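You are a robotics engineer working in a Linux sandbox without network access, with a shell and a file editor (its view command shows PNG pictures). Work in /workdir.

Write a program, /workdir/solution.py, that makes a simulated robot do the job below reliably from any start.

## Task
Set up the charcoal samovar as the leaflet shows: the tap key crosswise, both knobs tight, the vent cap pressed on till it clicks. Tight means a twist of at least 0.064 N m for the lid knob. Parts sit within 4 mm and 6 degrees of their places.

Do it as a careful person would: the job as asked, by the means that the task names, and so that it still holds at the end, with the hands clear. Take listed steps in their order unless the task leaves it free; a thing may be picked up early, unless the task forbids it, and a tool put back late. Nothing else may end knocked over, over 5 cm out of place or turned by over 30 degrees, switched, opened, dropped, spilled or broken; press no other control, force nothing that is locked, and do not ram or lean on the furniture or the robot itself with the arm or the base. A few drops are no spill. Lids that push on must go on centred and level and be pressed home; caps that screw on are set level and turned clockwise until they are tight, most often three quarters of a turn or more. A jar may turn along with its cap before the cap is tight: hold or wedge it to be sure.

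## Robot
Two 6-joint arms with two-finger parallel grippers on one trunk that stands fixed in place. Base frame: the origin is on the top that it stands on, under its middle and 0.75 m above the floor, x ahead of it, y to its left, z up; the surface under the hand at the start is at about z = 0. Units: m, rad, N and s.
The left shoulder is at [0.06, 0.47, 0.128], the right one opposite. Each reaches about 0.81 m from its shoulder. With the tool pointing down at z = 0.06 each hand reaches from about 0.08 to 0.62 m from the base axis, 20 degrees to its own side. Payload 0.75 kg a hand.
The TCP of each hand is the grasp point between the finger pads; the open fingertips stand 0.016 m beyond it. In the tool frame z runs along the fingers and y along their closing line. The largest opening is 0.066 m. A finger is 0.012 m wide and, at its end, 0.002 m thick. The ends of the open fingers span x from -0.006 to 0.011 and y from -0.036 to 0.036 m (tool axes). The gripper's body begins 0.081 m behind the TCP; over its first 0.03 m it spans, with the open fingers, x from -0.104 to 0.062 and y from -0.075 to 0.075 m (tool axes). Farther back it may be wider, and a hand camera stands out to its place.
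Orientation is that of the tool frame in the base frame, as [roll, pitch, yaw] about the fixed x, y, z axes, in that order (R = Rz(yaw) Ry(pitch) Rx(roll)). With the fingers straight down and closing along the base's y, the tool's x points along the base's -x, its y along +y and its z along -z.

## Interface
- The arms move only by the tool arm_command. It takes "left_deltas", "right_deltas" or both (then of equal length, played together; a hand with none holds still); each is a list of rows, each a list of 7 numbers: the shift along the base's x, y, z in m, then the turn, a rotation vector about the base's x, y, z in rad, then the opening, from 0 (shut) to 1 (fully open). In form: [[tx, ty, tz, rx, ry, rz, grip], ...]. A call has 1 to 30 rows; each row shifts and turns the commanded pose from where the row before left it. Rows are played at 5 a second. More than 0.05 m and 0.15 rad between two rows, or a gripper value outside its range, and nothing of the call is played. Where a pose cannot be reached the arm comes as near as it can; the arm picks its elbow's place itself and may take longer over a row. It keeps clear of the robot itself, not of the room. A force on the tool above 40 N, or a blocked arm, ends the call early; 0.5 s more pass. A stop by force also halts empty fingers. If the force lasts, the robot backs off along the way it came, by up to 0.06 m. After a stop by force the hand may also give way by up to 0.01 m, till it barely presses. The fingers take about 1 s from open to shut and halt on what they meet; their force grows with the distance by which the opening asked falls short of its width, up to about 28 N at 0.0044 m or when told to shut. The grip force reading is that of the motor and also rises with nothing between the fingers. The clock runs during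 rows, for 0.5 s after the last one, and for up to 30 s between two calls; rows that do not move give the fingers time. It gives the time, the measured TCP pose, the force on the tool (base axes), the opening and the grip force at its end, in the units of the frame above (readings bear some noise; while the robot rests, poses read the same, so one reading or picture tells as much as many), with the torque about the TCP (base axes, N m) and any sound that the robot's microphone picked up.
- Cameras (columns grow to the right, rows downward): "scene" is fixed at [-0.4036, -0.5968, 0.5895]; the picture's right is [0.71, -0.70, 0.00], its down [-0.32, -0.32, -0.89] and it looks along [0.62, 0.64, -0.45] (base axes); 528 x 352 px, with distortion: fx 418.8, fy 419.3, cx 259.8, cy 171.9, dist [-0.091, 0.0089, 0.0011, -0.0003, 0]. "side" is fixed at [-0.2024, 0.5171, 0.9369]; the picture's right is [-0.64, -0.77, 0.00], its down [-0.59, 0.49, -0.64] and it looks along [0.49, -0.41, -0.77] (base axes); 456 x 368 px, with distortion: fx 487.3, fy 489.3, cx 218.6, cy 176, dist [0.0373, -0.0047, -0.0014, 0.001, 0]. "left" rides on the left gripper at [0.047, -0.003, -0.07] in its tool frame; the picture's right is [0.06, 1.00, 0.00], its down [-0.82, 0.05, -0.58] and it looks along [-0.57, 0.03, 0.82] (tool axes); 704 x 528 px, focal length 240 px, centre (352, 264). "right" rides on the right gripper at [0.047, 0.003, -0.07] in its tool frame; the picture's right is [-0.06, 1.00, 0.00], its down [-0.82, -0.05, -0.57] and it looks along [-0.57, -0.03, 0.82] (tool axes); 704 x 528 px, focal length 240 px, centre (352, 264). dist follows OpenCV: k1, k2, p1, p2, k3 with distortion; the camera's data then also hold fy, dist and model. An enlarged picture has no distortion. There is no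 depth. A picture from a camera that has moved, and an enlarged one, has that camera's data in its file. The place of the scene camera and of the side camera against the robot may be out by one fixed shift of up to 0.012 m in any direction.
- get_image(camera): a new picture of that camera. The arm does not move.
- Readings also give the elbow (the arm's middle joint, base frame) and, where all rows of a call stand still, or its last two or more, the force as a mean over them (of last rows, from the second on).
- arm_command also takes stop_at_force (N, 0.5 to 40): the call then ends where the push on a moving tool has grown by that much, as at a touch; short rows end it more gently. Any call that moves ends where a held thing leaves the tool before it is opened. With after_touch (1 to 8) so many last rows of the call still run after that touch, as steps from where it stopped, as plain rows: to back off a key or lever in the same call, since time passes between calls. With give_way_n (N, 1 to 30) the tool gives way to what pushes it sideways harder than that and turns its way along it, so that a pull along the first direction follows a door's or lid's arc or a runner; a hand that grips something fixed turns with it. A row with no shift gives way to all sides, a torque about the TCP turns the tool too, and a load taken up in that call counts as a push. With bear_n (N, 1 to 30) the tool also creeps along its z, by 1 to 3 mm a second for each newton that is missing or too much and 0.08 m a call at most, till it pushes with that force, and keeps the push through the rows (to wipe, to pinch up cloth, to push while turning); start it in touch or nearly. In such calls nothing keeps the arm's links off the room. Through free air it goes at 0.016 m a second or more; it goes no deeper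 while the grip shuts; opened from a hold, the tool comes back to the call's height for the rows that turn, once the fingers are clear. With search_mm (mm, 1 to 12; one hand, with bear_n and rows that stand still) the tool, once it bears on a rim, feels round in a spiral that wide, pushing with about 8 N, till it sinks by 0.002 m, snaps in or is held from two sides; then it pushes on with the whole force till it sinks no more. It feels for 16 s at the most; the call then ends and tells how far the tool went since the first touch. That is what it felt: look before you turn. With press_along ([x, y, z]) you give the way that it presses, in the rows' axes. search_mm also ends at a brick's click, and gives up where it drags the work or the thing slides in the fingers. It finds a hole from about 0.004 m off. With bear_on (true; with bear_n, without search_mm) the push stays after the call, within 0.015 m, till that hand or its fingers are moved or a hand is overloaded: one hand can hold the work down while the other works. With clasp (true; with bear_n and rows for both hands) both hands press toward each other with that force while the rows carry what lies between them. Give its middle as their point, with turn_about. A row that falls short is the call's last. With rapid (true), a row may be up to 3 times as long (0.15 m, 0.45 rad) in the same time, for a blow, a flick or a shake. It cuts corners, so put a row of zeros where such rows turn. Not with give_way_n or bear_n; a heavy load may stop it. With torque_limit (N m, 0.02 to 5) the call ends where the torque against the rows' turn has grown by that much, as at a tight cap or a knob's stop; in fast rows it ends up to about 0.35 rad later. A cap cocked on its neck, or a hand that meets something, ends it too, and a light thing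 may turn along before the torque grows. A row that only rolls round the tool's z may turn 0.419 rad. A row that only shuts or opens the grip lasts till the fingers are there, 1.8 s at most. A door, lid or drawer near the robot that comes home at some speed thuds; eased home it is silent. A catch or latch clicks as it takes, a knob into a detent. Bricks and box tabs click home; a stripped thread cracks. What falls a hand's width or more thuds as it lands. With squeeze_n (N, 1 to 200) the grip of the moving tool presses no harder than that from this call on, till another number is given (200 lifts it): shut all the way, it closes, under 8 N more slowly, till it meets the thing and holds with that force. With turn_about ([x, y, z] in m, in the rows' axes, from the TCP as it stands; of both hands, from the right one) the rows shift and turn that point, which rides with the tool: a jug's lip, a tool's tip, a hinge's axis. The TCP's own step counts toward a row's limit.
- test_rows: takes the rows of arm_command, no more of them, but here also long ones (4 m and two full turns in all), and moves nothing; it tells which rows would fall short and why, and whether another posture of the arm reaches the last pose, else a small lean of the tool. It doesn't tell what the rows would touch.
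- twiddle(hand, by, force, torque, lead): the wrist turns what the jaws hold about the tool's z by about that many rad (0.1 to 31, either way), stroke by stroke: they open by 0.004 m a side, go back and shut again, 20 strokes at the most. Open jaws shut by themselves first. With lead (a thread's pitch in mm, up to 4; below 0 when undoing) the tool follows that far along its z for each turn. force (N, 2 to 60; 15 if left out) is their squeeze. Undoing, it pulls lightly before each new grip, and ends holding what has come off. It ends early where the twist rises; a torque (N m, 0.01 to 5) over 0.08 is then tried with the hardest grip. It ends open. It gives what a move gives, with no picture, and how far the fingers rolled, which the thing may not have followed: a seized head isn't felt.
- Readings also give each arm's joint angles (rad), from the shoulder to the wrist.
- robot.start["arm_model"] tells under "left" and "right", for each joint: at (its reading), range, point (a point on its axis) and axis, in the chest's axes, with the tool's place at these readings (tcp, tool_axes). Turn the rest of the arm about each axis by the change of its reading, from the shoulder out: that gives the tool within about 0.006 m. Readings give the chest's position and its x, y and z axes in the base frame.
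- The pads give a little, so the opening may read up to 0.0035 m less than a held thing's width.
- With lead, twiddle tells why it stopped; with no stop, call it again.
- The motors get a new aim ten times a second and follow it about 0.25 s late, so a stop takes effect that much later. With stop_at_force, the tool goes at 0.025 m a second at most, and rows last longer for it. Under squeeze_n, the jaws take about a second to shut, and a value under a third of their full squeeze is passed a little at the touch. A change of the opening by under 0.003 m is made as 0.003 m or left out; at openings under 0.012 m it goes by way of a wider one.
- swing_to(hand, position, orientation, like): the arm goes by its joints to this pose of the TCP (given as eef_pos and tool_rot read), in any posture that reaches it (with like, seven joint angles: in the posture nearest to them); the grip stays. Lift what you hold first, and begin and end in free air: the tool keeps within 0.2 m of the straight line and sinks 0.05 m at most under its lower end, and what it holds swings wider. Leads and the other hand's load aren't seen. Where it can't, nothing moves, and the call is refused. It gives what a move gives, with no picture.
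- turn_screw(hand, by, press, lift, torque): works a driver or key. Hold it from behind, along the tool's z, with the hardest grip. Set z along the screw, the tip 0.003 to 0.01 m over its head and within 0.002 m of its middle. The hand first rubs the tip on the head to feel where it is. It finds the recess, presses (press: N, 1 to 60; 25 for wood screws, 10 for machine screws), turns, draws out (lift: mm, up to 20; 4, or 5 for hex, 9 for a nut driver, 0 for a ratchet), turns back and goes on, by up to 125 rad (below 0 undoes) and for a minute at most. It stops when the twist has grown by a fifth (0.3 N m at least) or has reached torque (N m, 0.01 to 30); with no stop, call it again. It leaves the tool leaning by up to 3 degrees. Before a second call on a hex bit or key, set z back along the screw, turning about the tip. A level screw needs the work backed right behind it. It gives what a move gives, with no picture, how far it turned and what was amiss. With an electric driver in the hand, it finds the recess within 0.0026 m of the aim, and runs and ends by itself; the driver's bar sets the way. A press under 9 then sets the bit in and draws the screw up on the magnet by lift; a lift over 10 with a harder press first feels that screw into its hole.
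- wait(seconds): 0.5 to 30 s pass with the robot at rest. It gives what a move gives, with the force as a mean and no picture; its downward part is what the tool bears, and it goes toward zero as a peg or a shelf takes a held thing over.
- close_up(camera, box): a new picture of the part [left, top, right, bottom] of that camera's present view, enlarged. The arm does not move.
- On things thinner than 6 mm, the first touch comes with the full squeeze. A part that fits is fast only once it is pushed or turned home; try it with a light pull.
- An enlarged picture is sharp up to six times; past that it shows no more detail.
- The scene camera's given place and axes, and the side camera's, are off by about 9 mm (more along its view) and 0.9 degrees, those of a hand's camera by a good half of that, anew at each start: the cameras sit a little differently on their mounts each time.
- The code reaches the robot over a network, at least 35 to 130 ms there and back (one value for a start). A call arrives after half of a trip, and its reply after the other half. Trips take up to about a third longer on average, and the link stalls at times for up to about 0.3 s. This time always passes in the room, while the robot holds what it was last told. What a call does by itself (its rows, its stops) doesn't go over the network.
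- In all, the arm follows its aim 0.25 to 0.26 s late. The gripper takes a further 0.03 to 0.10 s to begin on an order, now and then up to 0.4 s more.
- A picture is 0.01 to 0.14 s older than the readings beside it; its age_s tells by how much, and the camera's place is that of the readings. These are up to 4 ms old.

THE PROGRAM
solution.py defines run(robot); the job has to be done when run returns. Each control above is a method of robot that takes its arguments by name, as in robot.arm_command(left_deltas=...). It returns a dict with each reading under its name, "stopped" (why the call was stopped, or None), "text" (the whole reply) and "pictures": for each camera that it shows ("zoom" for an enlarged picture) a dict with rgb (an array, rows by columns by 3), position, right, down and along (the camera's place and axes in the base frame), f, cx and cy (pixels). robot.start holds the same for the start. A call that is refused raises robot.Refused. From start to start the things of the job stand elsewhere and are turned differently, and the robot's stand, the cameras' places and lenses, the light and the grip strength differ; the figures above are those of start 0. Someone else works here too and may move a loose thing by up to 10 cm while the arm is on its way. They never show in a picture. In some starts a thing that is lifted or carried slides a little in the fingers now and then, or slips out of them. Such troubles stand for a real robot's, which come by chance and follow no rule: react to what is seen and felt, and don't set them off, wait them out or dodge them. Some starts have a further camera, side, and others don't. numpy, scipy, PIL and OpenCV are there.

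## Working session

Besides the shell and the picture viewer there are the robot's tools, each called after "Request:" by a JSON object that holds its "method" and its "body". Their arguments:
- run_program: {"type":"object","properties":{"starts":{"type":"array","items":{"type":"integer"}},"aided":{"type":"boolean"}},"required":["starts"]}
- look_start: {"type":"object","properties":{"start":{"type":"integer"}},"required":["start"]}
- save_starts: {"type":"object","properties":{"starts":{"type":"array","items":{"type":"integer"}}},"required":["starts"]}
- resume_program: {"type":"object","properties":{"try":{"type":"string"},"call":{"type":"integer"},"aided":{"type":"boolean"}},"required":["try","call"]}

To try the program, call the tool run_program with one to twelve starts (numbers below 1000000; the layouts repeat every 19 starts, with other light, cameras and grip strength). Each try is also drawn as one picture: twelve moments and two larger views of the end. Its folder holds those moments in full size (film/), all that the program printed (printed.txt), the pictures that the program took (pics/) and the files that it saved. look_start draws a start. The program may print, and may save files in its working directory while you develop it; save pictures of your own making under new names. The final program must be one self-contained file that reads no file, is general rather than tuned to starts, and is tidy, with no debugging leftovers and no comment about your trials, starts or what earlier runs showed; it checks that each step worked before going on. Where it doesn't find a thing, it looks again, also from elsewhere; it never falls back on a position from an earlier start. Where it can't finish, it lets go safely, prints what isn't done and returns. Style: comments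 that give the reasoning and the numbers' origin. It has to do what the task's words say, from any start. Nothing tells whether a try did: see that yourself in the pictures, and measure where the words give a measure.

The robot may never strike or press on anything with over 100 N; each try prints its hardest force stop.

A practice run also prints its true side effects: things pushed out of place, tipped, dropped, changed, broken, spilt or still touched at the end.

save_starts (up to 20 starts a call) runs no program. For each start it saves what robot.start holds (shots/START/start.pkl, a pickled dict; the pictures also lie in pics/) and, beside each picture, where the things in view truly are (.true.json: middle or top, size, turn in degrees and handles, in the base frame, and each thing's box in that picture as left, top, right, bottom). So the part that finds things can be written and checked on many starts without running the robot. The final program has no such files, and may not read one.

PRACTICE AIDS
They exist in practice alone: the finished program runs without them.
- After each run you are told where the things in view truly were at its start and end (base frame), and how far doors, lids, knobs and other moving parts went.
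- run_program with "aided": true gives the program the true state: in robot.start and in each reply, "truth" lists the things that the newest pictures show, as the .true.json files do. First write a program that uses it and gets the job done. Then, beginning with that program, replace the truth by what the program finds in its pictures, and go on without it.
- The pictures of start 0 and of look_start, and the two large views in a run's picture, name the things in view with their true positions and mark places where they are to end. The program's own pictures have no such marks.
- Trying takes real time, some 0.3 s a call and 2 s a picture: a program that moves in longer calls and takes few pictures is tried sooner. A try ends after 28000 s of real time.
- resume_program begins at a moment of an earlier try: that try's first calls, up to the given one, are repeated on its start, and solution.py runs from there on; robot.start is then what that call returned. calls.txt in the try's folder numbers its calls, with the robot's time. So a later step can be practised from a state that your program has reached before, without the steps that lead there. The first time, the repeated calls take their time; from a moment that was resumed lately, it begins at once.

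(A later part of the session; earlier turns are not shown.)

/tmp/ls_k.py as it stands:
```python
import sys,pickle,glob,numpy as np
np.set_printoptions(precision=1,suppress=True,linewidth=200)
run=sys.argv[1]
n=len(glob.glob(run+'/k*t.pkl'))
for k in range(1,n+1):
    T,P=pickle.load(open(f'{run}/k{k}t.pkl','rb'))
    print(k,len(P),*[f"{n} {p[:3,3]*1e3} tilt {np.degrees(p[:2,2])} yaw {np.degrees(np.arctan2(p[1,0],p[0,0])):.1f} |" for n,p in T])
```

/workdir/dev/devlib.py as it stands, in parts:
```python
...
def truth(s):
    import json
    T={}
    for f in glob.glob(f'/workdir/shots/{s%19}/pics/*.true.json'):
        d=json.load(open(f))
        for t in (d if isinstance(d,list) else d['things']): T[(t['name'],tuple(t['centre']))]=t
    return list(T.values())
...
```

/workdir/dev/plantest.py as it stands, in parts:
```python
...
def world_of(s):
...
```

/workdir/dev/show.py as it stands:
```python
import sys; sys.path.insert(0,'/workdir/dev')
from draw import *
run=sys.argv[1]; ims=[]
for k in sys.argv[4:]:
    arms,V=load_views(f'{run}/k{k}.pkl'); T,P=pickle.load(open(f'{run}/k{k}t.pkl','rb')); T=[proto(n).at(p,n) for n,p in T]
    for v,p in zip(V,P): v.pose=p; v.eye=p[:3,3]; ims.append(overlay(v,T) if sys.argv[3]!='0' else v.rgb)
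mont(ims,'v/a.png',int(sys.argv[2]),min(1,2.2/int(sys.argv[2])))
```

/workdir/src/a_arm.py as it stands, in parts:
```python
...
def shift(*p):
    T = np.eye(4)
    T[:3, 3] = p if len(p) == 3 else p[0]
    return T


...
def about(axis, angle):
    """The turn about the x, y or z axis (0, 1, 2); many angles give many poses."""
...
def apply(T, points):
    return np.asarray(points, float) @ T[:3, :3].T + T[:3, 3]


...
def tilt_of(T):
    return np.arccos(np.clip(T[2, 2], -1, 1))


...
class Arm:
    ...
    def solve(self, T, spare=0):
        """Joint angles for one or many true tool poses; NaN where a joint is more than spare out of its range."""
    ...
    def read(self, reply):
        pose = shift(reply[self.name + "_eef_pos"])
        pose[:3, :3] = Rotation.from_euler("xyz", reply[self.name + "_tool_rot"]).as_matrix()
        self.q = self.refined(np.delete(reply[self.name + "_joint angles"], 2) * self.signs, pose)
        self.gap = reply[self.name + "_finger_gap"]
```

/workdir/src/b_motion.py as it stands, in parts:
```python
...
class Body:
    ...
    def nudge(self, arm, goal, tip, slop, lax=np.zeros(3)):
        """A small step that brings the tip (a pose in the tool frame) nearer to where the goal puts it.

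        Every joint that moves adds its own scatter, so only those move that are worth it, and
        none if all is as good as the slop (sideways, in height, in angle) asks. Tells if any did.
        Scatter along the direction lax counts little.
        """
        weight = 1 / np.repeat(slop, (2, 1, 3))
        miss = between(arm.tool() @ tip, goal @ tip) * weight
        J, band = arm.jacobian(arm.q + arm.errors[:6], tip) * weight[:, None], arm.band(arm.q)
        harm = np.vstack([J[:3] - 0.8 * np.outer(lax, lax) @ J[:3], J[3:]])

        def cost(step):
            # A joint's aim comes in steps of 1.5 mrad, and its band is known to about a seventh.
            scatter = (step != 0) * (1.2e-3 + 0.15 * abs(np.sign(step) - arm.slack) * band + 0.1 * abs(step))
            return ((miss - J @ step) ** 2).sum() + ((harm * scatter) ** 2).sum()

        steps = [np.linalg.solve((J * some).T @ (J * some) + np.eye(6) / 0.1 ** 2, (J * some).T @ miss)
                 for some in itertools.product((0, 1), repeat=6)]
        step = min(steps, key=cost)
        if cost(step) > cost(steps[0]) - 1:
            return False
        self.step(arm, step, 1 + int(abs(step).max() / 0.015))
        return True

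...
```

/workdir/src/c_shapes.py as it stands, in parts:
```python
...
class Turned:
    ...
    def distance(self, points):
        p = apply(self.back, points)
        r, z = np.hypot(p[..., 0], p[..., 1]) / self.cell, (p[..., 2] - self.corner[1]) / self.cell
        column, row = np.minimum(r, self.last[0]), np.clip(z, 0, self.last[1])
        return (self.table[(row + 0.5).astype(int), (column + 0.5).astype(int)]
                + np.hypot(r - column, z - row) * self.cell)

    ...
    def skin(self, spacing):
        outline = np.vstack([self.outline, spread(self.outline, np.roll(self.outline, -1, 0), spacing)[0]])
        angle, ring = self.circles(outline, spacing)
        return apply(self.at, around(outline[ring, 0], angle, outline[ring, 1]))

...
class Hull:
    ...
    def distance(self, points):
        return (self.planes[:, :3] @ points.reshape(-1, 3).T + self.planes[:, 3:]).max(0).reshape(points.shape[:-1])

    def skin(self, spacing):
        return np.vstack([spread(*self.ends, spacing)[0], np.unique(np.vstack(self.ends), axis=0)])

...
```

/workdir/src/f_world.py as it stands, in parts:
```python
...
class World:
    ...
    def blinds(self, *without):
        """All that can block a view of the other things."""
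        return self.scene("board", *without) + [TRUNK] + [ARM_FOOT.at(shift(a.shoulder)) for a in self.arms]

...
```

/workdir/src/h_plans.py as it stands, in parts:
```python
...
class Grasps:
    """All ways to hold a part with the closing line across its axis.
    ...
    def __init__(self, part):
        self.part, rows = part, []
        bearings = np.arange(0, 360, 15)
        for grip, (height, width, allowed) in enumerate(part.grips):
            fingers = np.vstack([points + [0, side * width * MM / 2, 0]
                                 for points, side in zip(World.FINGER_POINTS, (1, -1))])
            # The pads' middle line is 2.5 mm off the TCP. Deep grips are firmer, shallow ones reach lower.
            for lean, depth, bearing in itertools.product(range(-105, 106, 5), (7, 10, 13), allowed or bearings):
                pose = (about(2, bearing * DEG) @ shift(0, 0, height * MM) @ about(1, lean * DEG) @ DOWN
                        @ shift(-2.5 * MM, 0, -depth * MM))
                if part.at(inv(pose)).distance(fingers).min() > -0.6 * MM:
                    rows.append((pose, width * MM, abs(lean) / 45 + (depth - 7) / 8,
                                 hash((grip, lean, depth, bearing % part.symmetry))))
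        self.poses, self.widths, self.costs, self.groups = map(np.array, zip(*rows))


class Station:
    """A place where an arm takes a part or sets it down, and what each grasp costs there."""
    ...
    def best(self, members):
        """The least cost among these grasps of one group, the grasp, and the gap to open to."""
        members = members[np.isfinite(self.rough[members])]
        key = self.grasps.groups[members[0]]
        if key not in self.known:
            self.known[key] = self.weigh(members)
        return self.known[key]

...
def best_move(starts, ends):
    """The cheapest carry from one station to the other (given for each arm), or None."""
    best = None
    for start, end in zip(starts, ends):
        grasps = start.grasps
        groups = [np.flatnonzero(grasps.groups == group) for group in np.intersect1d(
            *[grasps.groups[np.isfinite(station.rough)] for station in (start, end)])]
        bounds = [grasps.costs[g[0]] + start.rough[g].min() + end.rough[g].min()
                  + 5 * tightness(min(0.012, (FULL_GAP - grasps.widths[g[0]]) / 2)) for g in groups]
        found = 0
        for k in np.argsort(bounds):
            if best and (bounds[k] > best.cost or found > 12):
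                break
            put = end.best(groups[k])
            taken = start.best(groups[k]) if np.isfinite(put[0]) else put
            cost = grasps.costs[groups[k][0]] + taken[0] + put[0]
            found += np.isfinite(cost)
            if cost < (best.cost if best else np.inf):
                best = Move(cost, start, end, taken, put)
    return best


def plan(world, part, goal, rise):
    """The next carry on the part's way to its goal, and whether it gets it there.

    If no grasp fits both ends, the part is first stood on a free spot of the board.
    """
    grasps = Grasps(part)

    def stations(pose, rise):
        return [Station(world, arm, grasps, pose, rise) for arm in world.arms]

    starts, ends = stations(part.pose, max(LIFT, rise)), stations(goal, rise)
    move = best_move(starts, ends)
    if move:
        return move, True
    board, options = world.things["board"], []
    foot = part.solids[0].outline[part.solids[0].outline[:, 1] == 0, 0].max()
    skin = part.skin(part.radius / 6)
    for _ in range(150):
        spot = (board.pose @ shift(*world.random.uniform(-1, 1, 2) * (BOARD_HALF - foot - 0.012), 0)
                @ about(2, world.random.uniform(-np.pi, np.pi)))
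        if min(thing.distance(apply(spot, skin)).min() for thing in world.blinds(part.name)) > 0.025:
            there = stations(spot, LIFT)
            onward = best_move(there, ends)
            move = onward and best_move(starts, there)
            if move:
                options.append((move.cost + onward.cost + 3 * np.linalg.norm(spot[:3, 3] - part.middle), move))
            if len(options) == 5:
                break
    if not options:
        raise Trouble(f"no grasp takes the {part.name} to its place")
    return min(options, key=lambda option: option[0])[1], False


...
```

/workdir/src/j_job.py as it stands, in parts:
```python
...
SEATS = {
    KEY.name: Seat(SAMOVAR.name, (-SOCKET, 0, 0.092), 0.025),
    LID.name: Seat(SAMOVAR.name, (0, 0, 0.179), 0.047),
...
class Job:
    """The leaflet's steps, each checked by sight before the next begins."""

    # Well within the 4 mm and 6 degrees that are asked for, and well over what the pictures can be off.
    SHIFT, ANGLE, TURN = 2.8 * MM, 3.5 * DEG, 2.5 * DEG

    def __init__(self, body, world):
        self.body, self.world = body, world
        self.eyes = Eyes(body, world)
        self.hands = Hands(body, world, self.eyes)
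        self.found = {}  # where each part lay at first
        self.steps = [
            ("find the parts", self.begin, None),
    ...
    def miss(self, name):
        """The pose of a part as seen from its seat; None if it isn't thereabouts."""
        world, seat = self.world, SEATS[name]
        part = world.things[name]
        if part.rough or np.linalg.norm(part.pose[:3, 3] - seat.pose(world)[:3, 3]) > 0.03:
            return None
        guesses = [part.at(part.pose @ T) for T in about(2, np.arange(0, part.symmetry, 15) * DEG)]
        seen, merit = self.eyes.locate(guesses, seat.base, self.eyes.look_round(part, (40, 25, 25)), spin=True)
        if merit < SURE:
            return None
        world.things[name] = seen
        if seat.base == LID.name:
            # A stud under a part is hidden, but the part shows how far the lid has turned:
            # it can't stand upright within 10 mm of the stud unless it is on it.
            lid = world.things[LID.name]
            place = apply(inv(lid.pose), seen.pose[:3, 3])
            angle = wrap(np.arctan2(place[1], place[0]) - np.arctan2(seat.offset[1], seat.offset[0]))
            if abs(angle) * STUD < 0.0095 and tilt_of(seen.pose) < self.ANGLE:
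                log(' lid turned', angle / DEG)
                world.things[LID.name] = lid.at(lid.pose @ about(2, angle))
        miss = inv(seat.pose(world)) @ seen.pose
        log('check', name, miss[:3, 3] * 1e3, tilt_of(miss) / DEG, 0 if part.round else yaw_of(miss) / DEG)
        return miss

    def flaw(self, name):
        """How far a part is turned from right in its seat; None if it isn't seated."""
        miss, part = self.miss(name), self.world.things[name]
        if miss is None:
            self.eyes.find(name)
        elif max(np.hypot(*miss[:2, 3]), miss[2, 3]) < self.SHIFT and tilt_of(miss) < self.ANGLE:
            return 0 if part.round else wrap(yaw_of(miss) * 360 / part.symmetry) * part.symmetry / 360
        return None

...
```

```bash
cd /workdir; head -75 runs/037_start1/printed.txt | cut -c1-150; head -40 /tmp/mon.log
```

```text
 inspect tap key [126.2 151.6  55.6] 1.03 0.75
tap key left True 1.04 lean 0.0 [66. 66.]
 sight tap key [-0.1  0.3 -0.3  2.3  3.8  0.9] 0.76
   glide 12.0 11.23 [ -2.4  -0.1   0.8  -1.6   8.6 -10. ] [-0.7  1.   1.  -1.  -1.   1. ]
   glide 22.79 22.28 [ 2.1  0.3  0.5  4.3 -5.3  5.7] [ 1.  1.  1.  1. -1. -1.]
   glide 28.32 28.47 [ 0.9 -0.  -0.2 -2.5 -1.8  6.8] [ 1.  1.  1. -1. -1.  1.]
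   glide 31.41 32.41 [-0.2  0.7 -1.   5.5  3.7  0.3] [ 1.  1.  1. -1. -1.  1.]
   glide 34.36 34.03 [-0.3  0.8  0.3  9.2  4.9 -1.4] [ 0.8  1.   1.  -1.  -1.   1. ]
 at [ 0.2  0.5  1.4 -0.1 -5.2  1.8]
 gap 34.3
   glide 12.0 8.18 [ 0.1  1.6 -3.8  8.1  0.1  0.4] [ 0.4 -1.  -1.   1.   1.  -1. ]
   glide 20.18 20.7 [ 0.7  0.4  0.5  2.4 -3.2  2. ] [ 0.7 -1.  -1.   1.   1.  -1. ]
   glide 28.85 28.83 [-0.8  0.7 -0.   0.3  0.5 -3.2] [ 1. -1. -1. -1.  1.  1.]
   glide 34.83 34.23 [-1.9 -0.6 -0.6  3.6 11.3 -2.8] [ 1. -1. -1. -1.  1.  1.]
 base samovar [ 0.3  0.6 -0.9  0.   0.  10.8] 0.68
 locate tap key [  1.2   1.7  -0.4  50.7  -9.4 -13.6] 0.77
 hover [ 0.   0.5 -0.   5.8 -1.  -0.5]
   glide 3.0 3.1 [ 0.   0.5 -0.1 -0.5  0.2  1.6] [ 0.2 -0.9  1.  -0.9 -1.  -0.7]
   glide 6.1 3.57 [-0.   0.4  2.5 -1.7  1.2  2.8] [ 0.   1.   1.  -0.6 -1.  -0.6]
   glide 5.57 3.73 [ 0.   0.4  1.8 -1.5  1.2  2.7] [ 0.   1.   1.  -0.6 -1.   1. ]
   glide 5.73 3.74 [ 0.   0.4  2.  -1.4  0.6 -2.3] [ 0.1  1.   1.  -0.7 -1.   1. ]
   glide 5.74 3.97 [-0.1  0.1  1.8 -1.4  0.7 -3.5] [ 0.2  1.   1.  -0.7 -1.   0.8]
 down False [ -0.2  -0.2 -25.5   3.9   0.5  -3.8]
 base samovar [ 0.8  0.2 -0.2  0.   0.   0.2] 0.55
 locate tap key [-0.1  3.7  1.7 48.4 20.  17.7] 0.81
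 miss [-0.6  3.7 27.4] 2.79
   glide 2.25 10.67 [ -0.4   0.2   8.4 -23.   -3.4   0.7] [ 0.4 -1.   1.  -0.5 -1.   1. ]
 base samovar [-0.8 -0.5  0.3  0.  -0.  -3.1] 0.7
 locate tap key [ -0.4   0.1   2.4 -10.6   5.7   0.3] 0.76
 hover [ 0.1 -0.4 -1.5 12.2 -4.3  3.3]
   glide 3.0 4.18 [-0.2 -0.8 -1.1  4.9 -4.3 -3.4] [-1.   1.   0.8  1.  -1.   1. ]
   glide 7.18 6.87 [-0.6 -0.3  0.3  6.  -0.7  0.8] [-1.  1.  1. -1. -1. -1.]
   glide 9.87 10.28 [-0.6 -0.2 -0.4 12.   1.7  7.5] [-1.   1.   0.9 -1.  -0.9 -1. ]
   glide 13.28 12.84 [-0.6 -0.3  0.5 10.6  0.7 -7.1] [-0.9  0.9  1.  -1.  -1.   1. ]
   glide 15.84 16.49 [-0.2  0.3 -0.6  9.6  0.7  1.2] [-1.   0.9  1.  -1.  -1.  -1. ]
   glide 19.49 18.49 [-0.3  0.2  1.   7.   1.2  0.7] [-0.9  0.9  1.  -1.  -1.  -1. ]
   glide 21.49 21.83 [-0.1 -0.1 -0.3  4.2 -0.3  0.1] [-0.7  1.   1.  -1.  -1.  -0.9]
   glide 24.83 25.34 [-0.2  0.  -0.5 10.   2.3 -0.3] [-0.8  1.   0.9 -0.8 -0.9 -1. ]
   glide 27.71 26.28 [ 0.1 -0.1  1.5  8.8  1.1 -0.7] [-0.7  0.9  1.   1.  -1.  -0.9]
   glide 28.28 28.33 [ 0.2 -0.2 -0.   8.8  1.2 -0.9] [-0.9  1.   1.   1.  -1.  -1. ]
   glide 30.08 30.59 [-0.  -0.2 -0.5  9.   1.3 -1.3] [-0.6  1.   1.   0.9 -1.  -0.9]
 down True [ 0.   0.2 -0.  -9.  -1.3  1.3]
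 base samovar [-0.2 -0.2  0.2  0.  -0.  -4.1] 0.78
 locate tap key [ -0.5   0.1   2.2  -3.3  -9.6 -15. ] 0.85
 miss [-0.3 -0.4  2. ] 0.59
   glide 12.0 9.14 [-0.4 -0.  -2.9  6.6  2.  -1.1] [-0.5 -1.  -1.   1.   1.  -1. ]
   glide 21.14 21.93 [-0.4 -0.1  0.8  1.3  0.8 -1.4] [-0.4 -1.  -1.   0.9  1.  -0.9]
   glide 28.46 27.13 [-0.4 -0.2 -1.3  1.5  0.8 -1.1] [-0.4 -1.  -1.   0.9  1.  -0.8]
   glide 32.13 31.65 [-0.5 -0.5 -0.4  1.5  0.8 -1.7] [-0.4 -1.  -1.   0.9  1.  -0.9]
 base samovar [-0.4  1.1  1.4 -0.  -0.   7.4] 0.68
 locate tap key [ -0.5  -0.1   0.3 -19.7  18.7  14.6] 0.78
check tap key [-0.4 -0.7  0.9] 0.99 179.72
Done: put the tap key in crosswise
saved s2 at call 292 t 465.4
 inspect ring lid [256.3 328.4  23.5] 0.29 0.72
ring lid left True 4.14 lean 5.0 [63.8 63.8]
 sight ring lid [-0.3  0.3 -0.7  3.1  1.5  1.2] 0.77
   glide 12.0 11.5 [ 0.8  1.1  0.6  5.2 -3.5  5.8] [ 1.  1.  1.  1. -1. -1.]
   glide 23.37 23.15 [-0.5 -1.5  0.1 -3.6  2.5 -3.2] [ 1.  1.  1. -1. -1.  1.]
   glide 29.2 29.53 [-0.4  0.6 -0.3  3.6 -0.8 -5.6] [ 1.  1.  1.  1. -1. -1.]
   glide 32.39 32.42 [-0.  -0.  -0.   4.3  1.5  1.3] [ 1.   1.   1.   0.8 -1.  -1. ]
   glide 34.42 34.34 [ 0.2 -0.3  0.1  3.8  1.6  1. ] [ 0.9  1.   1.   0.7 -1.  -0.8]
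 at [-0.1  0.3 -0.9 -3.7 -1.6 -1. ]
 gap 55.6
   glide 12.0 7.62 [-3.4  1.8 -4.4 12.  15.2  1.9] [-1. -1. -1. -1.  1.  1.]
   glide 19.62 19.18 [ 0.3  1.1 -0.4  1.2  5.3  1.7] [ 1. -1. -1. -1.  1.  1.]
   glide 31.18 32.33 [ 0.4 -0.3  1.2  3.1 -2.3  4.5] [-1. -1. -1.  1.  1. -1.]
   glide 44.33 44.34 [ -0.7  -0.7   0.  -10.1   0.6   4.4] [ 1. -1. -1. -1.  1.  1.]
   glide 51.67 51.99 [-0.   1.2  0.3  5.3 -1.6 -6. ] [-1. -1. -1.  1.  1.  1.]
   glide 57.99 57.81 [-0.7 -0.5 -0.2  4.9  1.9 -7.2] [-1. -1. -1. -1.  1.  1.]
 base samovar [ 0.6 -1.6 -1.5  0.  -0.   3.3] 0.59
 locate ring lid [  1.2  -1.8  -8.4  -0.2 -10.6  12.8] 0.58
 hover [-0.   0.4 -1.5  2.6 -6.1  0.6]
   glide 3.0 4.32 [ 0.2  1.4 -1.3 13.6  2.6  1. ] [ 0.6  1.   1.   1.  -1.   0.9]
   glide 7.32 6.05 [ 0.2 -0.1  1.3 10.4  8.8 -0.5] [ 1.   1.   1.  -1.  -1.   0.6]
23:16:38
  PID %CPU   RSS CMD
    1  0.2 13628 /process_api --firecracker-init --addr 0.0.0.0:2024 --max-ws-buffer-size 32768 --block-local-connection
 1267  0.2     0 [kdamond.0]
 5428  0.0     0 [kworker/1:0-events]
 4492  0.0     0 [kworker/0:1-virtio_vsock]
   15  0.0     0 [rcu_preempt]
  444  0.0  1156 line_io_tools/binary_backend --uid 1000 --gid 1000 --startup-timeout 60 --env {"AWS_CA_BUNDLE": "/etc/s
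Mem:            3984         382        3526          13         302        3602
23:17:38
  PID %CPU   RSS CMD
    1  0.2 13644 /process_api --firecracker-init --addr 0.0.0.0:2024 --max-ws-buffer-size 32768 --block-local-connection
 1267  0.2     0 [kdamond.0]
 5428  0.0     0 [kworker/1:0-events]
 4492  0.0     0 [kworker/0:1-events]
Mem:            3984         410        3490          13         310        3573
23:18:38
  PID %CPU   RSS CMD
    1  0.2 13644 /process_api --firecracker-init --addr 0.0.0.0:2024 --max-ws-buffer-size 32768 --block-local-connection
 1267  0.2     0 [kdamond.0]
 5428  0.0     0 [kworker/1:0-events_power_efficient]
 4492  0.0     0 [kworker/0:1-events]
Mem:            3984         423        3490          13         297        3561
23:19:38
  PID %CPU   RSS CMD
    1  0.2 14452 /process_api --firecracker-init --addr 0.0.0.0:2024 --max-ws-buffer-size 32768 --block-local-connection
 1267  0.2     0 [kdamond.0]
 5428  0.0     0 [kworker/1:0-mm_percpu_wq]
 4492  0.0     0 [kworker/0:1-virtio_vsock]
Mem:            3984         420        3531          13         259        3564
```

```bash
cd /workdir; export OMP_NUM_THREADS=1; python3 /tmp/ls_k.py runs/037_start1; python3 dev/show.py runs/037_start1 3 1 1 2 3
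```

```text
1 3 samovar [257.9  28.3   7. ] tilt [0. 0.] yaw 0.9 | tap key [138.3  26.5 132.4] tilt [-0.7 -3. ] yaw 179.6 |
2 2 samovar [258.7  28.5   6.8] tilt [0. 0.] yaw 1.0 | tap key [138.1  30.2 126.3] tilt [ 1.2 -2.5] yaw -177.8 |
3 3 samovar [257.9  27.9   7. ] tilt [0. 0.] yaw 0.8 | tap key [138.7  27.1 132.5] tilt [0.1 0.6] yaw -179.4 |
4 2 samovar [257.7  27.8   7.3] tilt [0. 0.] yaw 0.5 | tap key [137.4  26.3 101.4] tilt [-0.4 -0.3] yaw 179.8 |
5 3 samovar [257.3  28.9   8.6] tilt [0. 0.] yaw 1.0 | tap key [136.9  26.2 101.7] tilt [0.6 0.8] yaw -179.3 |
6 3 samovar [257.9  27.3   7.2] tilt [0. 0.] yaw 1.2 | ring lid [258.5  25.5 234. ] tilt [-0.6 -0.2] yaw 1.5 |
7 2 samovar [258.3  27.4   5.7] tilt [0. 0.] yaw 1.5 | ring lid [257.7  27.5 187.5] tilt [0.  0.1] yaw 2.3 |
8 3 samovar [257.5  27.5   8.8] tilt [0. 0.] yaw 0.7 | ring lid [256.9  28.2 188.3] tilt [0.1 0.1] yaw 1.9 |
```

View /workdir/v/a.png

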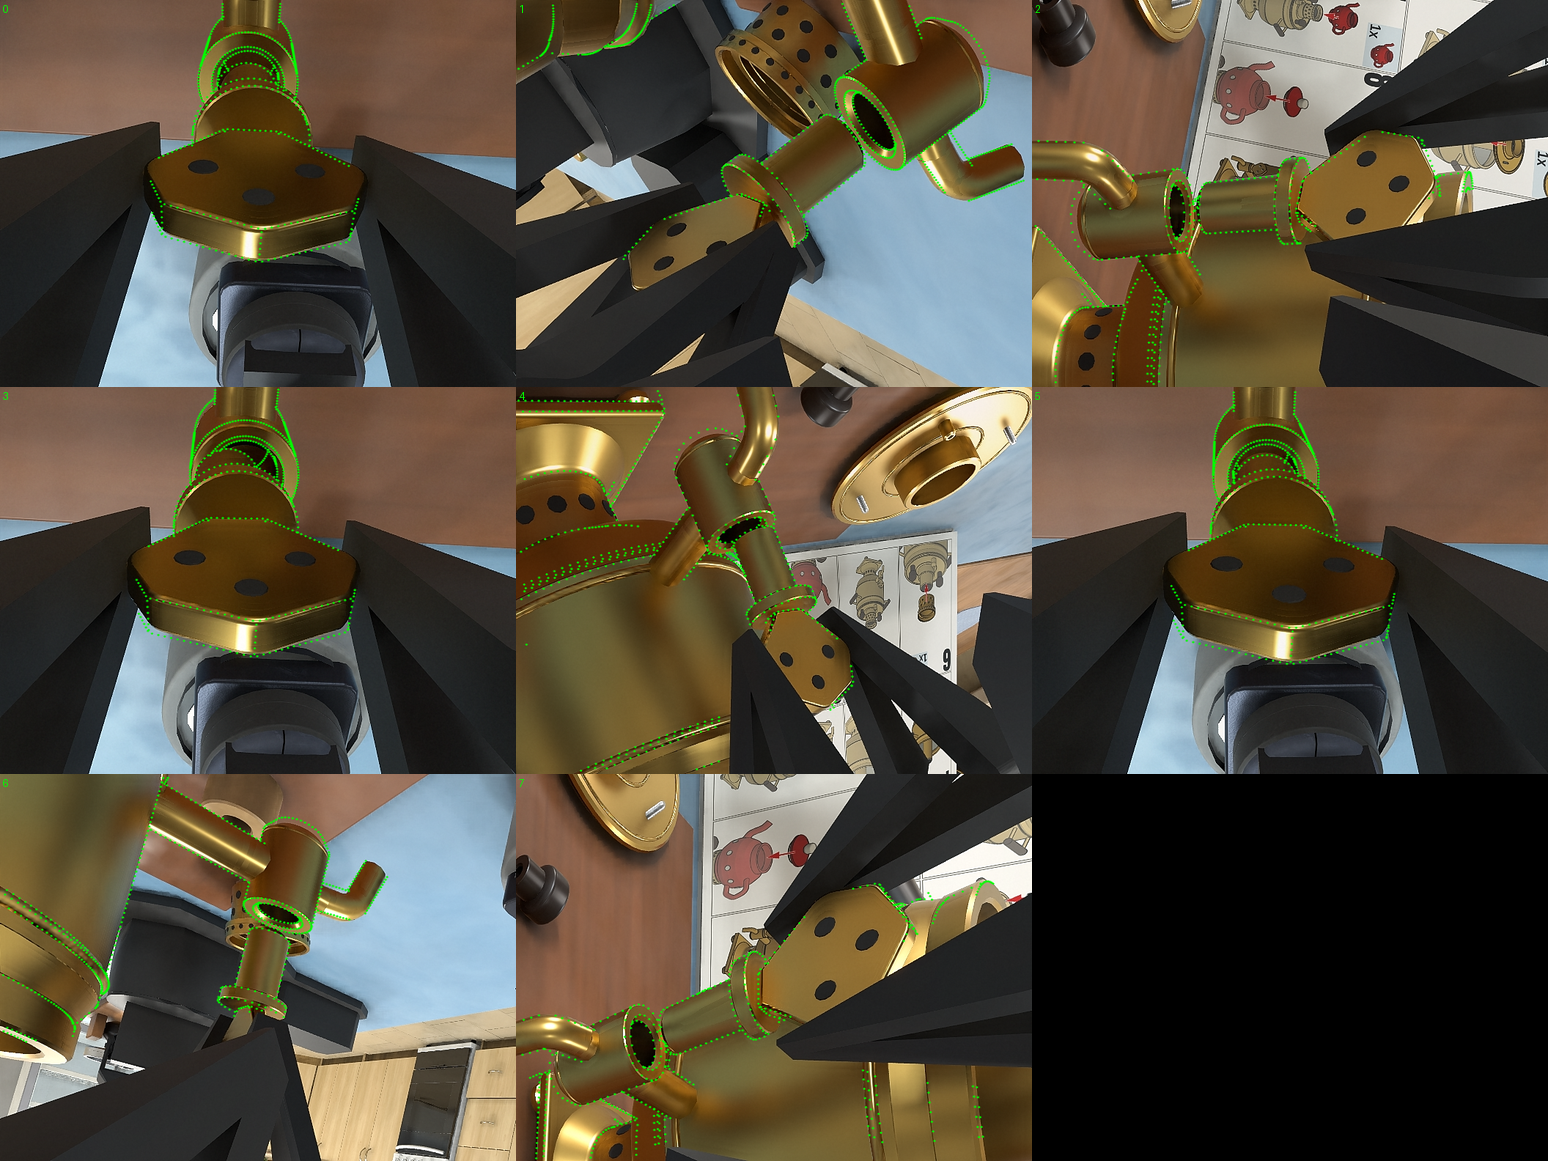

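```bash
cd /workdir; python3 - <<'E'
def sub(path, old, new):
    s=open(path).read(); assert s.count(old)>=1, (path, old); open(path,'w').write(s.replace(old,new))
b='src/b_motion.py'
sub(b,'* band + 0.1 * abs(step))','* band + 0.04 * abs(step))')
sub(b,'''        steps = [np.linalg.solve((J * some).T @ (J * some) + np.eye(6) / 0.1 ** 2, (J * some).T @ miss)''','''        damping = np.diag(0.1 ** -2 + 0.07 ** 2 * (harm ** 2).sum(0))
        steps = [np.linalg.solve((J * some).T @ (J * some) + damping, (J * some).T @ miss)''')
j='src/j_job.py'
sub(j,'(-SOCKET, 0, 0.092), 0.025)','(-SOCKET, 0, 0.093), 0.024)')
sub(j,'''    SHIFT, ANGLE, TURN = 2.8 * MM, 3.5 * DEG, 2.5 * DEG''','''    SHIFT, HEIGHT, TILT, TURN = 2.8 * MM, 3.4 * MM, 3.5 * DEG, 2.5 * DEG''')
sub(j,'tilt_of(seen.pose) < self.ANGLE','tilt_of(seen.pose) < self.TILT')
sub(j,'''        elif max(np.hypot(*miss[:2, 3]), miss[2, 3]) < self.SHIFT and tilt_of(miss) < self.ANGLE:''','''        elif (np.hypot(*miss[:2, 3]) < self.SHIFT and miss[2, 3] < self.HEIGHT
              and tilt_of(miss) < min(self.TILT, self.SHIFT / part.radius)):''')
sub('src/h_plans.py','abs(lean) / 45 + (depth - 7) / 8,','abs(lean) / 45 + (depth - 7) / 8 + 4 * (part.name == KEY.name) * grip,')
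sub('src/h_plans.py','''            # The pads' middle line is 2.5 mm off the TCP. Deep grips are firmer, shallow ones reach lower.
''','''            # The pads' middle line is 2.5 mm off the TCP. Deep grips are firmer, shallow ones reach lower.
            # The key rocks in its second grip, by the blade's corners.
''')
E
cat dev/plantest.py; export OMP_NUM_THREADS=1; time python3 dev/plantest.py 1 2 5 6 2>&1 | cut -c1-150
```

```text
import sys; sys.path.insert(0,'/workdir/dev')
from draw import *
np.set_printoptions(precision=0)
def world_of(s):
    st=pickle.load(open(f'/workdir/shots/{s}/start.pkl','rb')); arms=[Arm(n,st) for n in('left','right')]; w=World(arms); T=truth(s); k=0
    for a in arms: a.q=Eyes.REST*a.mirror
    c=[t for t in T if t['name']=='charcoal samovar'][0]['centre']; S=shift(c[0]+.041,c[1],.008)
    for t in (SAMOVAR.at(S),BOARD.at(S@shift(-.035,0,0)),STAND.at(S@shift(-.035,0,0))): w.things[t.name]=t
    for P in (KEY,LID,KNOB,CAP,CROWN,POT,POT_LID):
        for i,t in enumerate([t for t in T if t['name']==NAMES[P.name]]):
            R=about(2,(t['yaw']+90)*DEG)@about(1,t['tilt']*DEG) if t['tilt']>60 or P.round else about(2,(t['yaw']+90)*DEG)
            sk=P.skin(.003); p=shift(t['centre'])@R@shift(-(sk.min(0)+sk.max(0))/2); n=P.name+(str(i) if P is KNOB else '')
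            z=apply(p,sk); low=min(z[:,2].min(),w.things['board'].distance(z).min()); w.things[n]=P.at(shift(0,0,-low)@p,n)
    l=[t for t in T if 'leaflet' in t['name']][0]['centre']; x,y=l[0]*1e3,l[1]*1e3
    w.things['leaflet']=Thing('leaflet',[Hull([(x+dx,y+dy,z) for dy in(-215,215) for dx,z in((-97,0),(97,0),(30,270),(97,270))])])
    return w,S
if __name__=='__main__':
  for s in map(int,sys.argv[1:]):
    print('\n',s,end=' '); w,S=world_of(s); L=S@shift(0,0,.179)
    for n,g,rise,lean in (('tap key',S@shift(-SOCKET,0,.094),.035,180),('ring lid',L,.058,60),('knob0',L@shift(0,STUD,.011),.022,180),('knob1',L@shift(0,-STUD,.011),.022,180),('vent cap',L@shift(-VENT,0,.011),.02,180),('crown',S@shift(0,0,.2077),.038,60),('teapot',S@shift(0,0,.2397),.018,60),('teapot lid',S@shift(0,0,.308),.018,60)):
        if n not in w.things: continue
        o=[]; t0=time.time()
        try:
          for k in range(3):
            m,final=plan(w,w.things[n],g,rise); w.things[n]=w.things[n].at(m.goal)
            o.append(f"{m.arm.name[0]}{np.arccos(-m.grasp[2,2])/DEG:.0f}/{m.cost:.1f}"+('' if final else f' at {m.goal[:2,3]*1e3}'))
            if final: break
        except Trouble as e: o.append('NONE'); w.things[n]=w.things[n].at(g)
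        print(n[-6:],'>'.join(o),'%.0fs'%(time.time()-t0),end='; ',flush=True)

 1 ap key l0/1.6 0s; ng lid l5/4.1 1s; knob0 l40/2.7 4s; knob1 r5/1.1 1s; nt cap l55/4.4 7s; crown l0/5.0 1s; teapot r30/3.4 1s; ot lid r35/2.9 2s; 
 2 ap key l0/1.6 0s; ng lid l5/4.1 1s; knob0 l90/4.7 6s; knob1 l10/1.3 0s; nt cap NONE 250s; crown l0/4.1 1s; teapot r45/4.2 1s; ot lid r50/3.3 1s; 
 5 ap key l0/1.6 0s; ng lid l25/4.2 1s; knob0 r45/3.8 2s; knob1 r90/3.8 5s; nt cap NONE 215s; crown l30/4.6 1s; teapot r30/3.4 1s; ot lid r35/2.9 2s; 
 6 ap key l0/1.6 0s; ng lid l10/3.3 1s; knob0 r65/4.2 6s; knob1 r55/3.3 6s; nt cap l65/4.6 6s; crown l15/4.2 1s; teapot r35/3.6 1s; ot lid l35/2.9 2s;
real	8m48.205s
user	8m30.080s
sys	0m14.219s
```

```bash
cd /workdir; export OMP_NUM_THREADS=1; grep -n "damping\|HEIGHT" src/*.py | head; cat > /tmp/t3.py <<'E'
import sys; sys.path.insert(0,'/workdir/dev')
from plantest import *
for s in range(19):
    print(s,'sam',[t['centre'][:2] for t in truth(s) if t['name']=='charcoal samovar'],[(t['name'][-4:],np.round(t['centre'],3).tolist(),t['yaw'],t['tilt']) for t in truth(s) if t['name'] in('steam vent cap','tap key')])
E
python3 /tmp/t3.py
```

```text
src/b_motion.py:96:        damping = np.diag(0.1 ** -2 + 0.07 ** 2 * (harm ** 2).sum(0))
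src/b_motion.py:97:        steps = [np.linalg.solve((J * some).T @ (J * some) + damping, (J * some).T @ miss)
src/j_job.py:24:    SHIFT, HEIGHT, TILT, TURN = 2.8 * MM, 3.4 * MM, 3.5 * DEG, 2.5 * DEG
src/j_job.py:82:        elif (np.hypot(*miss[:2, 3]) < self.SHIFT and miss[2, 3] < self.HEIGHT
0 sam [[0.269, -0.025]] [(' key', [0.225, 0.125, 0.039], -117.0, 0), (' cap', [0.118, 0.107, 0.01], -134.0, 81)]
1 sam [[0.219, 0.025]] [(' key', [0.13, 0.15, 0.041], -90.0, 0), (' cap', [0.153, -0.124, 0.017], 50.0, 90)]
2 sam [[0.269, 0.075]] [(' key', [0.18, 0.2, 0.041], -90.0, 0), (' cap', [0.24, -0.113, 0.017], 2.0, 90)]
3 sam [[0.269, -0.025]] [(' key', [0.051, 0.15, 0.01], -100.0, 103), (' cap', [0.225, -0.15, 0.019], -90.0, 0)]
4 sam [[0.319, -0.025]] [(' key', [0.235, 0.176, 0.039], 144.0, 0), (' cap', [0.182, -0.24, 0.017], -147.0, 90)]
5 sam [[0.319, -0.025]] [(' key', [0.23, 0.1, 0.041], -90.0, 0), (' cap', [0.28, -0.18, 0.016], -48.0, 88)]
6 sam [[0.269, 0.025]] [(' key', [0.18, 0.15, 0.041], -90.0, 0), (' cap', [0.138, 0.186, 0.016], -132.0, 88)]
7 sam [[0.269, 0.025]] [(' key', [0.223, 0.175, 0.039], -54.0, 0), (' cap', [0.225, -0.1, 0.019], -90.0, 0)]
8 sam [[0.269, -0.025]] [(' key', [0.078, -0.206, 0.01], 35.0, 103), (' cap', [0.13, -0.135, 0.016], -60.0, 88)]
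9 sam [[0.269, 0.025]] [(' key', [0.196, 0.184, 0.039], -14.0, 0), (' cap', [0.112, -0.015, 0.011], 154.0, 0)]
10 sam [[0.319, 0.075]] [(' key', [0.268, 0.235, 0.039], 150.0, 0), (' cap', [0.249, -0.127, 0.017], 147.0, 90)]
11 sam [[0.319, 0.025]] [(' key', [0.239, 0.189, 0.039], -23.0, 0), (' cap', [0.221, -0.112, 0.017], -96.0, 90)]
12 sam [[0.319, 0.025]] [(' key', [0.247, 0.218, 0.018], -25.0, 103), (' cap', [0.193, 0.169, 0.016], 3.0, 88)]
13 sam [[0.319, 0.025]] [(' key', [0.241, 0.199, 0.039], 43.0, 0), (' cap', [0.249, -0.151, 0.017], 4.0, 90)]
14 sam [[0.319, 0.075]] [(' key', [0.189, 0.236, 0.039], 28.0, 0), (' cap', [0.253, -0.114, 0.017], 23.0, 90)]
15 sam [[0.269, 0.025]] [(' key', [0.18, 0.176, 0.041], 18.0, 1), (' cap', [0.236, -0.111, 0.017], -82.0, 90)]
16 sam [[0.269, -0.025]] [(' key', [0.18, 0.1, 0.041], -90.0, 0), (' cap', [0.217, -0.193, 0.016], -39.0, 88)]
17 sam [[0.319, 0.075]] [(' key', [0.262, 0.224, 0.039], -169.0, 0), (' cap', [0.158, 0.04, 0.011], 157.0, 0)]
18 sam [[0.269, -0.025]] [(' key', [0.227, 0.155, 0.039], 102.0, 0), (' cap', [0.153, -0.198, 0.016], -77.0, 88)]
```

```bash
cd /workdir; export OMP_NUM_THREADS=1; cat > /tmp/t4.py <<'E'
import sys; sys.path.insert(0,'/workdir/dev')
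from plantest import *
for s in map(int,sys.argv[1:]):
    w,S=world_of(s); L=S@shift(0,0,.179)
    print(s,{n:np.round(t.middle*1e3) for n,t in w.things.items()})
    w.things['tap key']=KEY.at(S@shift(-SOCKET,0,.093)); w.things['ring lid']=LID.at(L); w.things['knob0']=KNOB.at(L@shift(0,STUD,.011),'knob0'); w.things['knob1']=KNOB.at(L@shift(0,-STUD,.011),'knob1')
    cap=w.things['vent cap']; print('axis',cap.pose[:3,2]*100); G=Grasps(cap)
    for arm in w.arms:
      for nm,pose in (('start',cap.pose),('end',L@shift(-VENT,0,.0125))):
        st=Station(w,arm,G,pose,.035 if nm=='start' else .02); out={}
        for g in np.unique(G.groups[np.isfinite(st.rough)]):
            m=np.flatnonzero(G.groups==g); c,k,gap=st.best(m)
            P=G.poses[m[0]]; lean=round(np.arccos(-P[2,2])/DEG*np.sign(P[2,0]))
            if np.isfinite(c): out[lean]=min(out.get(lean,99),round(c,1))
        print(arm.name,nm,np.isfinite(st.rough).sum(),{int(k):float(v) for k,v in sorted(out.items())})
E
time python3 /tmp/t4.py 2 5
```

```text
2 {'samovar': array([310.,  75., 131.]), 'board': array([275.,  75.,   4.]), 'key stand': array([180., 200.,  21.]), 'tap key': array([180., 200.,  52.]), 'ring lid': array([344., 338.,  22.]), 'knob0': array([   0., -146.,   13.]), 'knob1': array([165., -80.,  24.]), 'vent cap': array([ 240., -113.,   16.]), 'crown': array([190., 342.,  27.]), 'teapot': array([ 382., -185.,   46.]), 'teapot lid': array([ 147., -245.,   21.]), 'leaflet': array([542., 381., 135.])}
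axis [ -3. 100.   0.]
left start 1331 {80: 1.5}
left end 1884 {-80: 1.6, -75: 1.3, -70: 1.1, -65: 1.0, -60: 0.9, -55: 0.9, -50: 0.9, -45: 0.8, -40: 0.8, -35: 0.8, -30: 0.7, -25: 0.7, -20: 0.7, -15: 0.7, -10: 0.6, -5: 0.6, 0: 0.6, 5: 0.6, 10: 0.6, 15: 0.7, 20: 0.7, 25: 0.7, 30: 0.7, 35: 0.8, 40: 0.8, 45: 0.8, 50: 0.9, 55: 0.9, 60: 0.9, 65: 1.0, 70: 1.1, 75: 1.3}
right start 809 {-105: 1.2, -100: 1.2, -95: 1.1, -90: 1.5, 80: 1.1, 85: 0.9, 90: 0.8, 95: 0.8, 100: 0.9, 105: 0.9}
right end 985 {-80: 1.8, -75: 1.3, -70: 1.1, -65: 1.0, -60: 0.9, -55: 0.9, -50: 0.9, -45: 0.8, -40: 0.8, -35: 0.8, -30: 0.8, -25: 0.9, -20: 1.5, 20: 1.1, 25: 0.8, 30: 0.8, 35: 0.8, 40: 0.8, 45: 0.8, 50: 0.9, 55: 0.9, 60: 0.9, 65: 1.0, 70: 1.1, 75: 1.4}
5 {'samovar': array([360., -25., 131.]), 'board': array([325., -25.,   4.]), 'key stand': array([230., 100.,  21.]), 'tap key': array([230., 100.,  52.]), 'ring lid': array([385., 197.,  22.]), 'knob0': array([  93., -189.,   13.]), 'knob1': array([ 199., -188.,   21.]), 'vent cap': array([ 280., -180.,   17.]), 'crown': array([247., 253.,  27.]), 'teapot': array([ 458., -308.,   46.]), 'teapot lid': array([ 271., -252.,   24.]), 'leaflet': array([590., 275., 135.])}
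axis [74. 67.  3.]
left start 403 {}
left end 1130 {-80: 1.6, -75: 1.3, -70: 1.1, -65: 1.0, -60: 0.9, -55: 0.9, -50: 0.9, -45: 0.8, -40: 0.8, -35: 0.8, -30: 0.8, -25: 0.8, -20: 0.7, -15: 1.0, 15: 0.9, 20: 0.7, 25: 0.8, 30: 0.7, 35: 0.8, 40: 0.8, 45: 0.8, 50: 0.9, 55: 0.9, 60: 0.9, 65: 1.0, 70: 1.1, 75: 1.3}
right start 907 {90: 1.8, 95: 1.7, 100: 1.5, 105: 1.4}
right end 1509 {-80: 1.6, -75: 1.3, -70: 1.1, -65: 1.0, -60: 0.9, -55: 0.9, -50: 0.9, -45: 0.8, -40: 0.8, -35: 0.8, -30: 0.7, -25: 0.7, -20: 0.7, -15: 0.7, -10: 0.6, -5: 1.0, 0: 2.8, 5: 0.8, 10: 0.6, 15: 0.7, 20: 0.7, 25: 0.7, 30: 0.7, 35: 0.8, 40: 0.8, 45: 0.8, 50: 0.9, 55: 0.9, 60: 0.9, 65: 1.0, 70: 1.1, 75: 1.3}
real	0m16.662s
user	0m16.441s
sys	0m0.165s
```

```bash
cd /workdir; python3 - <<'E'
def sub(path, old, new):
    s=open(path).read(); assert s.count(old)>=1, (path, old); open(path,'w').write(s.replace(old,new))
def cut(path, a, b, new):
    s=open(path).read(); i=s.index(a); j=s.index(b,i) if b else len(s); open(path,'w').write(s[:i]+new+s[j:])
p='src/h_plans.py'
cut(p,"            put = end.best(groups[k])","            found += ",'''            if any(np.isinf(station.best(groups[k])[0]) for station in (known, new)):
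                continue
            taken, put = start.best(groups[k]), end.best(groups[k])
            cost = grasps.costs[groups[k][0]] + taken[0] + put[0]
''')
sub(p,"            found += np.isfinite(cost)\n","            found += 1\n")
sub(p,"        found = 0\n","        found, (new, known) = 0, sorted((start, end), key=lambda station: len(station.known))\n")
sub(p,"If no grasp fits both ends, the part is first stood on a free spot of the board.","If no grasp fits both ends, the part is first stood, or laid another way round, on a free spot of the board.")
cut(p,"    board, options = ","            there = stations",'''    board, options, skin = world.things[BOARD.name], [], part.skin(part.radius / 6)
    for tries in range(120):
        lie = part.pose if tries % 2 and tilt_of(part.pose) > 60 * DEG else np.eye(4)
        lie = about(2, world.random.uniform(-np.pi, np.pi)) @ shift(-apply(lie, part.centre)) @ lie
        points = apply(lie, skin)
        foot = abs(points[points[:, 2] < points[:, 2].min() + 3 * MM, :2]).max(0)
        spot = board.pose @ shift(*world.random.uniform(-1, 1, 2) * (BOARD_HALF - foot - 0.015), -points[:, 2].min()) @ lie
        if min(thing.distance(apply(spot, skin)).min() for thing in world.blinds(part.name)) > 0.025:
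''')
sub(p,'''            onward = best_move(there, ends)
            move = onward and best_move(starts, there)
            if move:
''','''            move = best_move(starts, there)
            onward = move and best_move(there, ends)
            if onward:
''')
sub(p,"if len(options) == 5:","if len(options) == 4:")
E
export OMP_NUM_THREADS=1; (timeout 500 python3 dev/plantest.py 2 5 12 15 3 8 9 17 > /tmp/p1.txt 2>&1 &); timeout 500 python3 dev/plantest.py 0 4 7 10 11 13 14 16 18 2>&1 | cut -c1-220; sleep 20; cut -c1-260 /tmp/p1.txt
```

```text
 0 ap key l25/2.7 1s; ng lid l20/3.8 1s; knob0 r75/5.4 6s; knob1 r35/2.7 4s; nt cap r65/5.3 7s; crown l25/4.5 1s; teapot r25/3.3 1s; ot lid r30/2.7 1s; 
 4 ap key l0/1.6 0s; ng lid l25/4.2 1s; knob0 r25/1.6 2s; knob1 r5/1.1 1s; nt cap r55/4.3 4s; crown l30/4.6 1s; teapot r30/3.4 1s; ot lid r35/2.9 1s; 
 7 ap key l25/2.2 1s; ng lid l10/3.3 1s; knob0 l0/1.1 0s; knob1 r100/4.2 7s; nt cap r15/2.7 4s; crown l15/4.2 1s; teapot r35/3.6 2s; ot lid r40/3.0 2s; 
 10 ap key l10/1.8 0s; ng lid l10/3.3 1s; knob0 l90/4.2 2s; knob1 r45/2.9 4s; nt cap r70/4.8 4s; crown l10/4.1 1s; teapot r55/4.3 2s; ot lid l40/3.0 1s; 
 11 ap key l0/1.5 0s; ng lid l15/3.7 1s; knob0 l75/4.3 6s; knob1 r75/3.4 3s; nt cap r70/5.0 5s; crown l20/4.3 1s; teapot r60/5.5 1s; ot lid r45/3.2 1s; 
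 13 ap key l0/1.5 0s; ng lid l15/3.7 1s; knob0 l35/2.7 3s; knob1 r75/4.3 6s; nt cap l60/4.8 6s; crown l20/4.3 1s; teapot r40/3.8 1s; ot lid r45/3.2 1s; 
 14 ap key l0/1.5 0s; ng lid l10/3.3 1s; knob0 l75/3.5 6s; knob1 l105/5.3 at [350. 371.]>l70/4.0 15s; nt cap l55/4.4 6s; crown l10/4.1 1s; teapot r50/4.1 2s; ot lid r50/3.3 1s; 
 16 ap key l0/1.6 0s; ng lid l20/3.8 1s; knob0 r20/1.5 2s; knob1 r90/5.0 8s; nt cap r85/5.1 at [ 386. -243.]>r65/4.6 24s; crown l25/4.5 1s; teapot r25/3.3 1s; ot lid r30/2.7 2s; 
 18 ap key l20/2.0 0s; ng lid l20/3.9 1s; knob0 l65/4.5 7s; knob1 r80/3.4 7s; nt cap r65/4.4 6s; crown l25/4.5 1s; teapot r25/3.3 1s; ot lid r30/2.7 1s; 

 2 ap key l0/1.6 0s; ng lid l5/4.1 1s; knob0 l90/4.7 7s; knob1 l10/1.3 0s; nt cap r90/4.3 at [ 219. -178.]>r45/4.2 16s; crown l0/4.1 1s; teapot r45/4.2 1s; ot lid r50/3.3 1s; 
 5 ap key l0/1.6 0s; ng lid l25/4.2 1s; knob0 r45/3.8 2s; knob1 r90/3.8 5s; nt cap r90/6.1 at [ 386. -290.]>r35/3.9 17s; crown l30/4.6 1s; teapot r30/3.4 1s; ot lid r35/2.9 2s; 
 12 ap key l70/8.9 at [295. 312.]>l0/1.5 5s; ng lid l15/3.7 1s; knob0 r70/4.3 3s; knob1 r100/4.3 7s; nt cap l40/4.2 4s; crown l20/4.3 1s; teapot r65/4.5 1s; ot lid r45/3.2 2s; 
 15 ap key l0/1.6 0s; ng lid l10/3.3 1s; knob0 NONE 10s; knob1 r80/4.3 6s; nt cap r105/5.0 at [ 179. -129.]>l65/4.8 21s; crown l15/4.2 1s; teapot r35/3.6 2s; ot lid r40/3.0 2s; 
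 3 ap key l75/8.8 at [245. 262.]>l0/1.5 6s; ng lid l20/3.8 1s; knob0 r65/4.2 6s; knob1 r75/3.4 4s; nt cap r10/2.6 4s; crown l25/4.5 1s; teapot r25/3.3 1s; ot lid r30/2.7 1s; 
 8 ap key NONE 6s; ng lid l20/3.8 1s; knob0 r55/4.5 8s; knob1 r100/4.5 6s; nt cap r65/4.8 7s; crown l25/4.5 1s; teapot r25/3.3 1s; ot lid r30/2.7 1s; 
 9 ap key l0/1.6 0s; ng lid l10/3.3 1s; knob0 l70/4.0 6s; knob1 r75/3.7 6s; nt cap NONE 12s; crown l15/4.2 1s; teapot r35/3.8 1s; ot lid r40/3.0 2s; 
 17 ap key l0/1.5 0s; ng lid l10/3.3 1s; knob0 l105/6.0 6s; 
```

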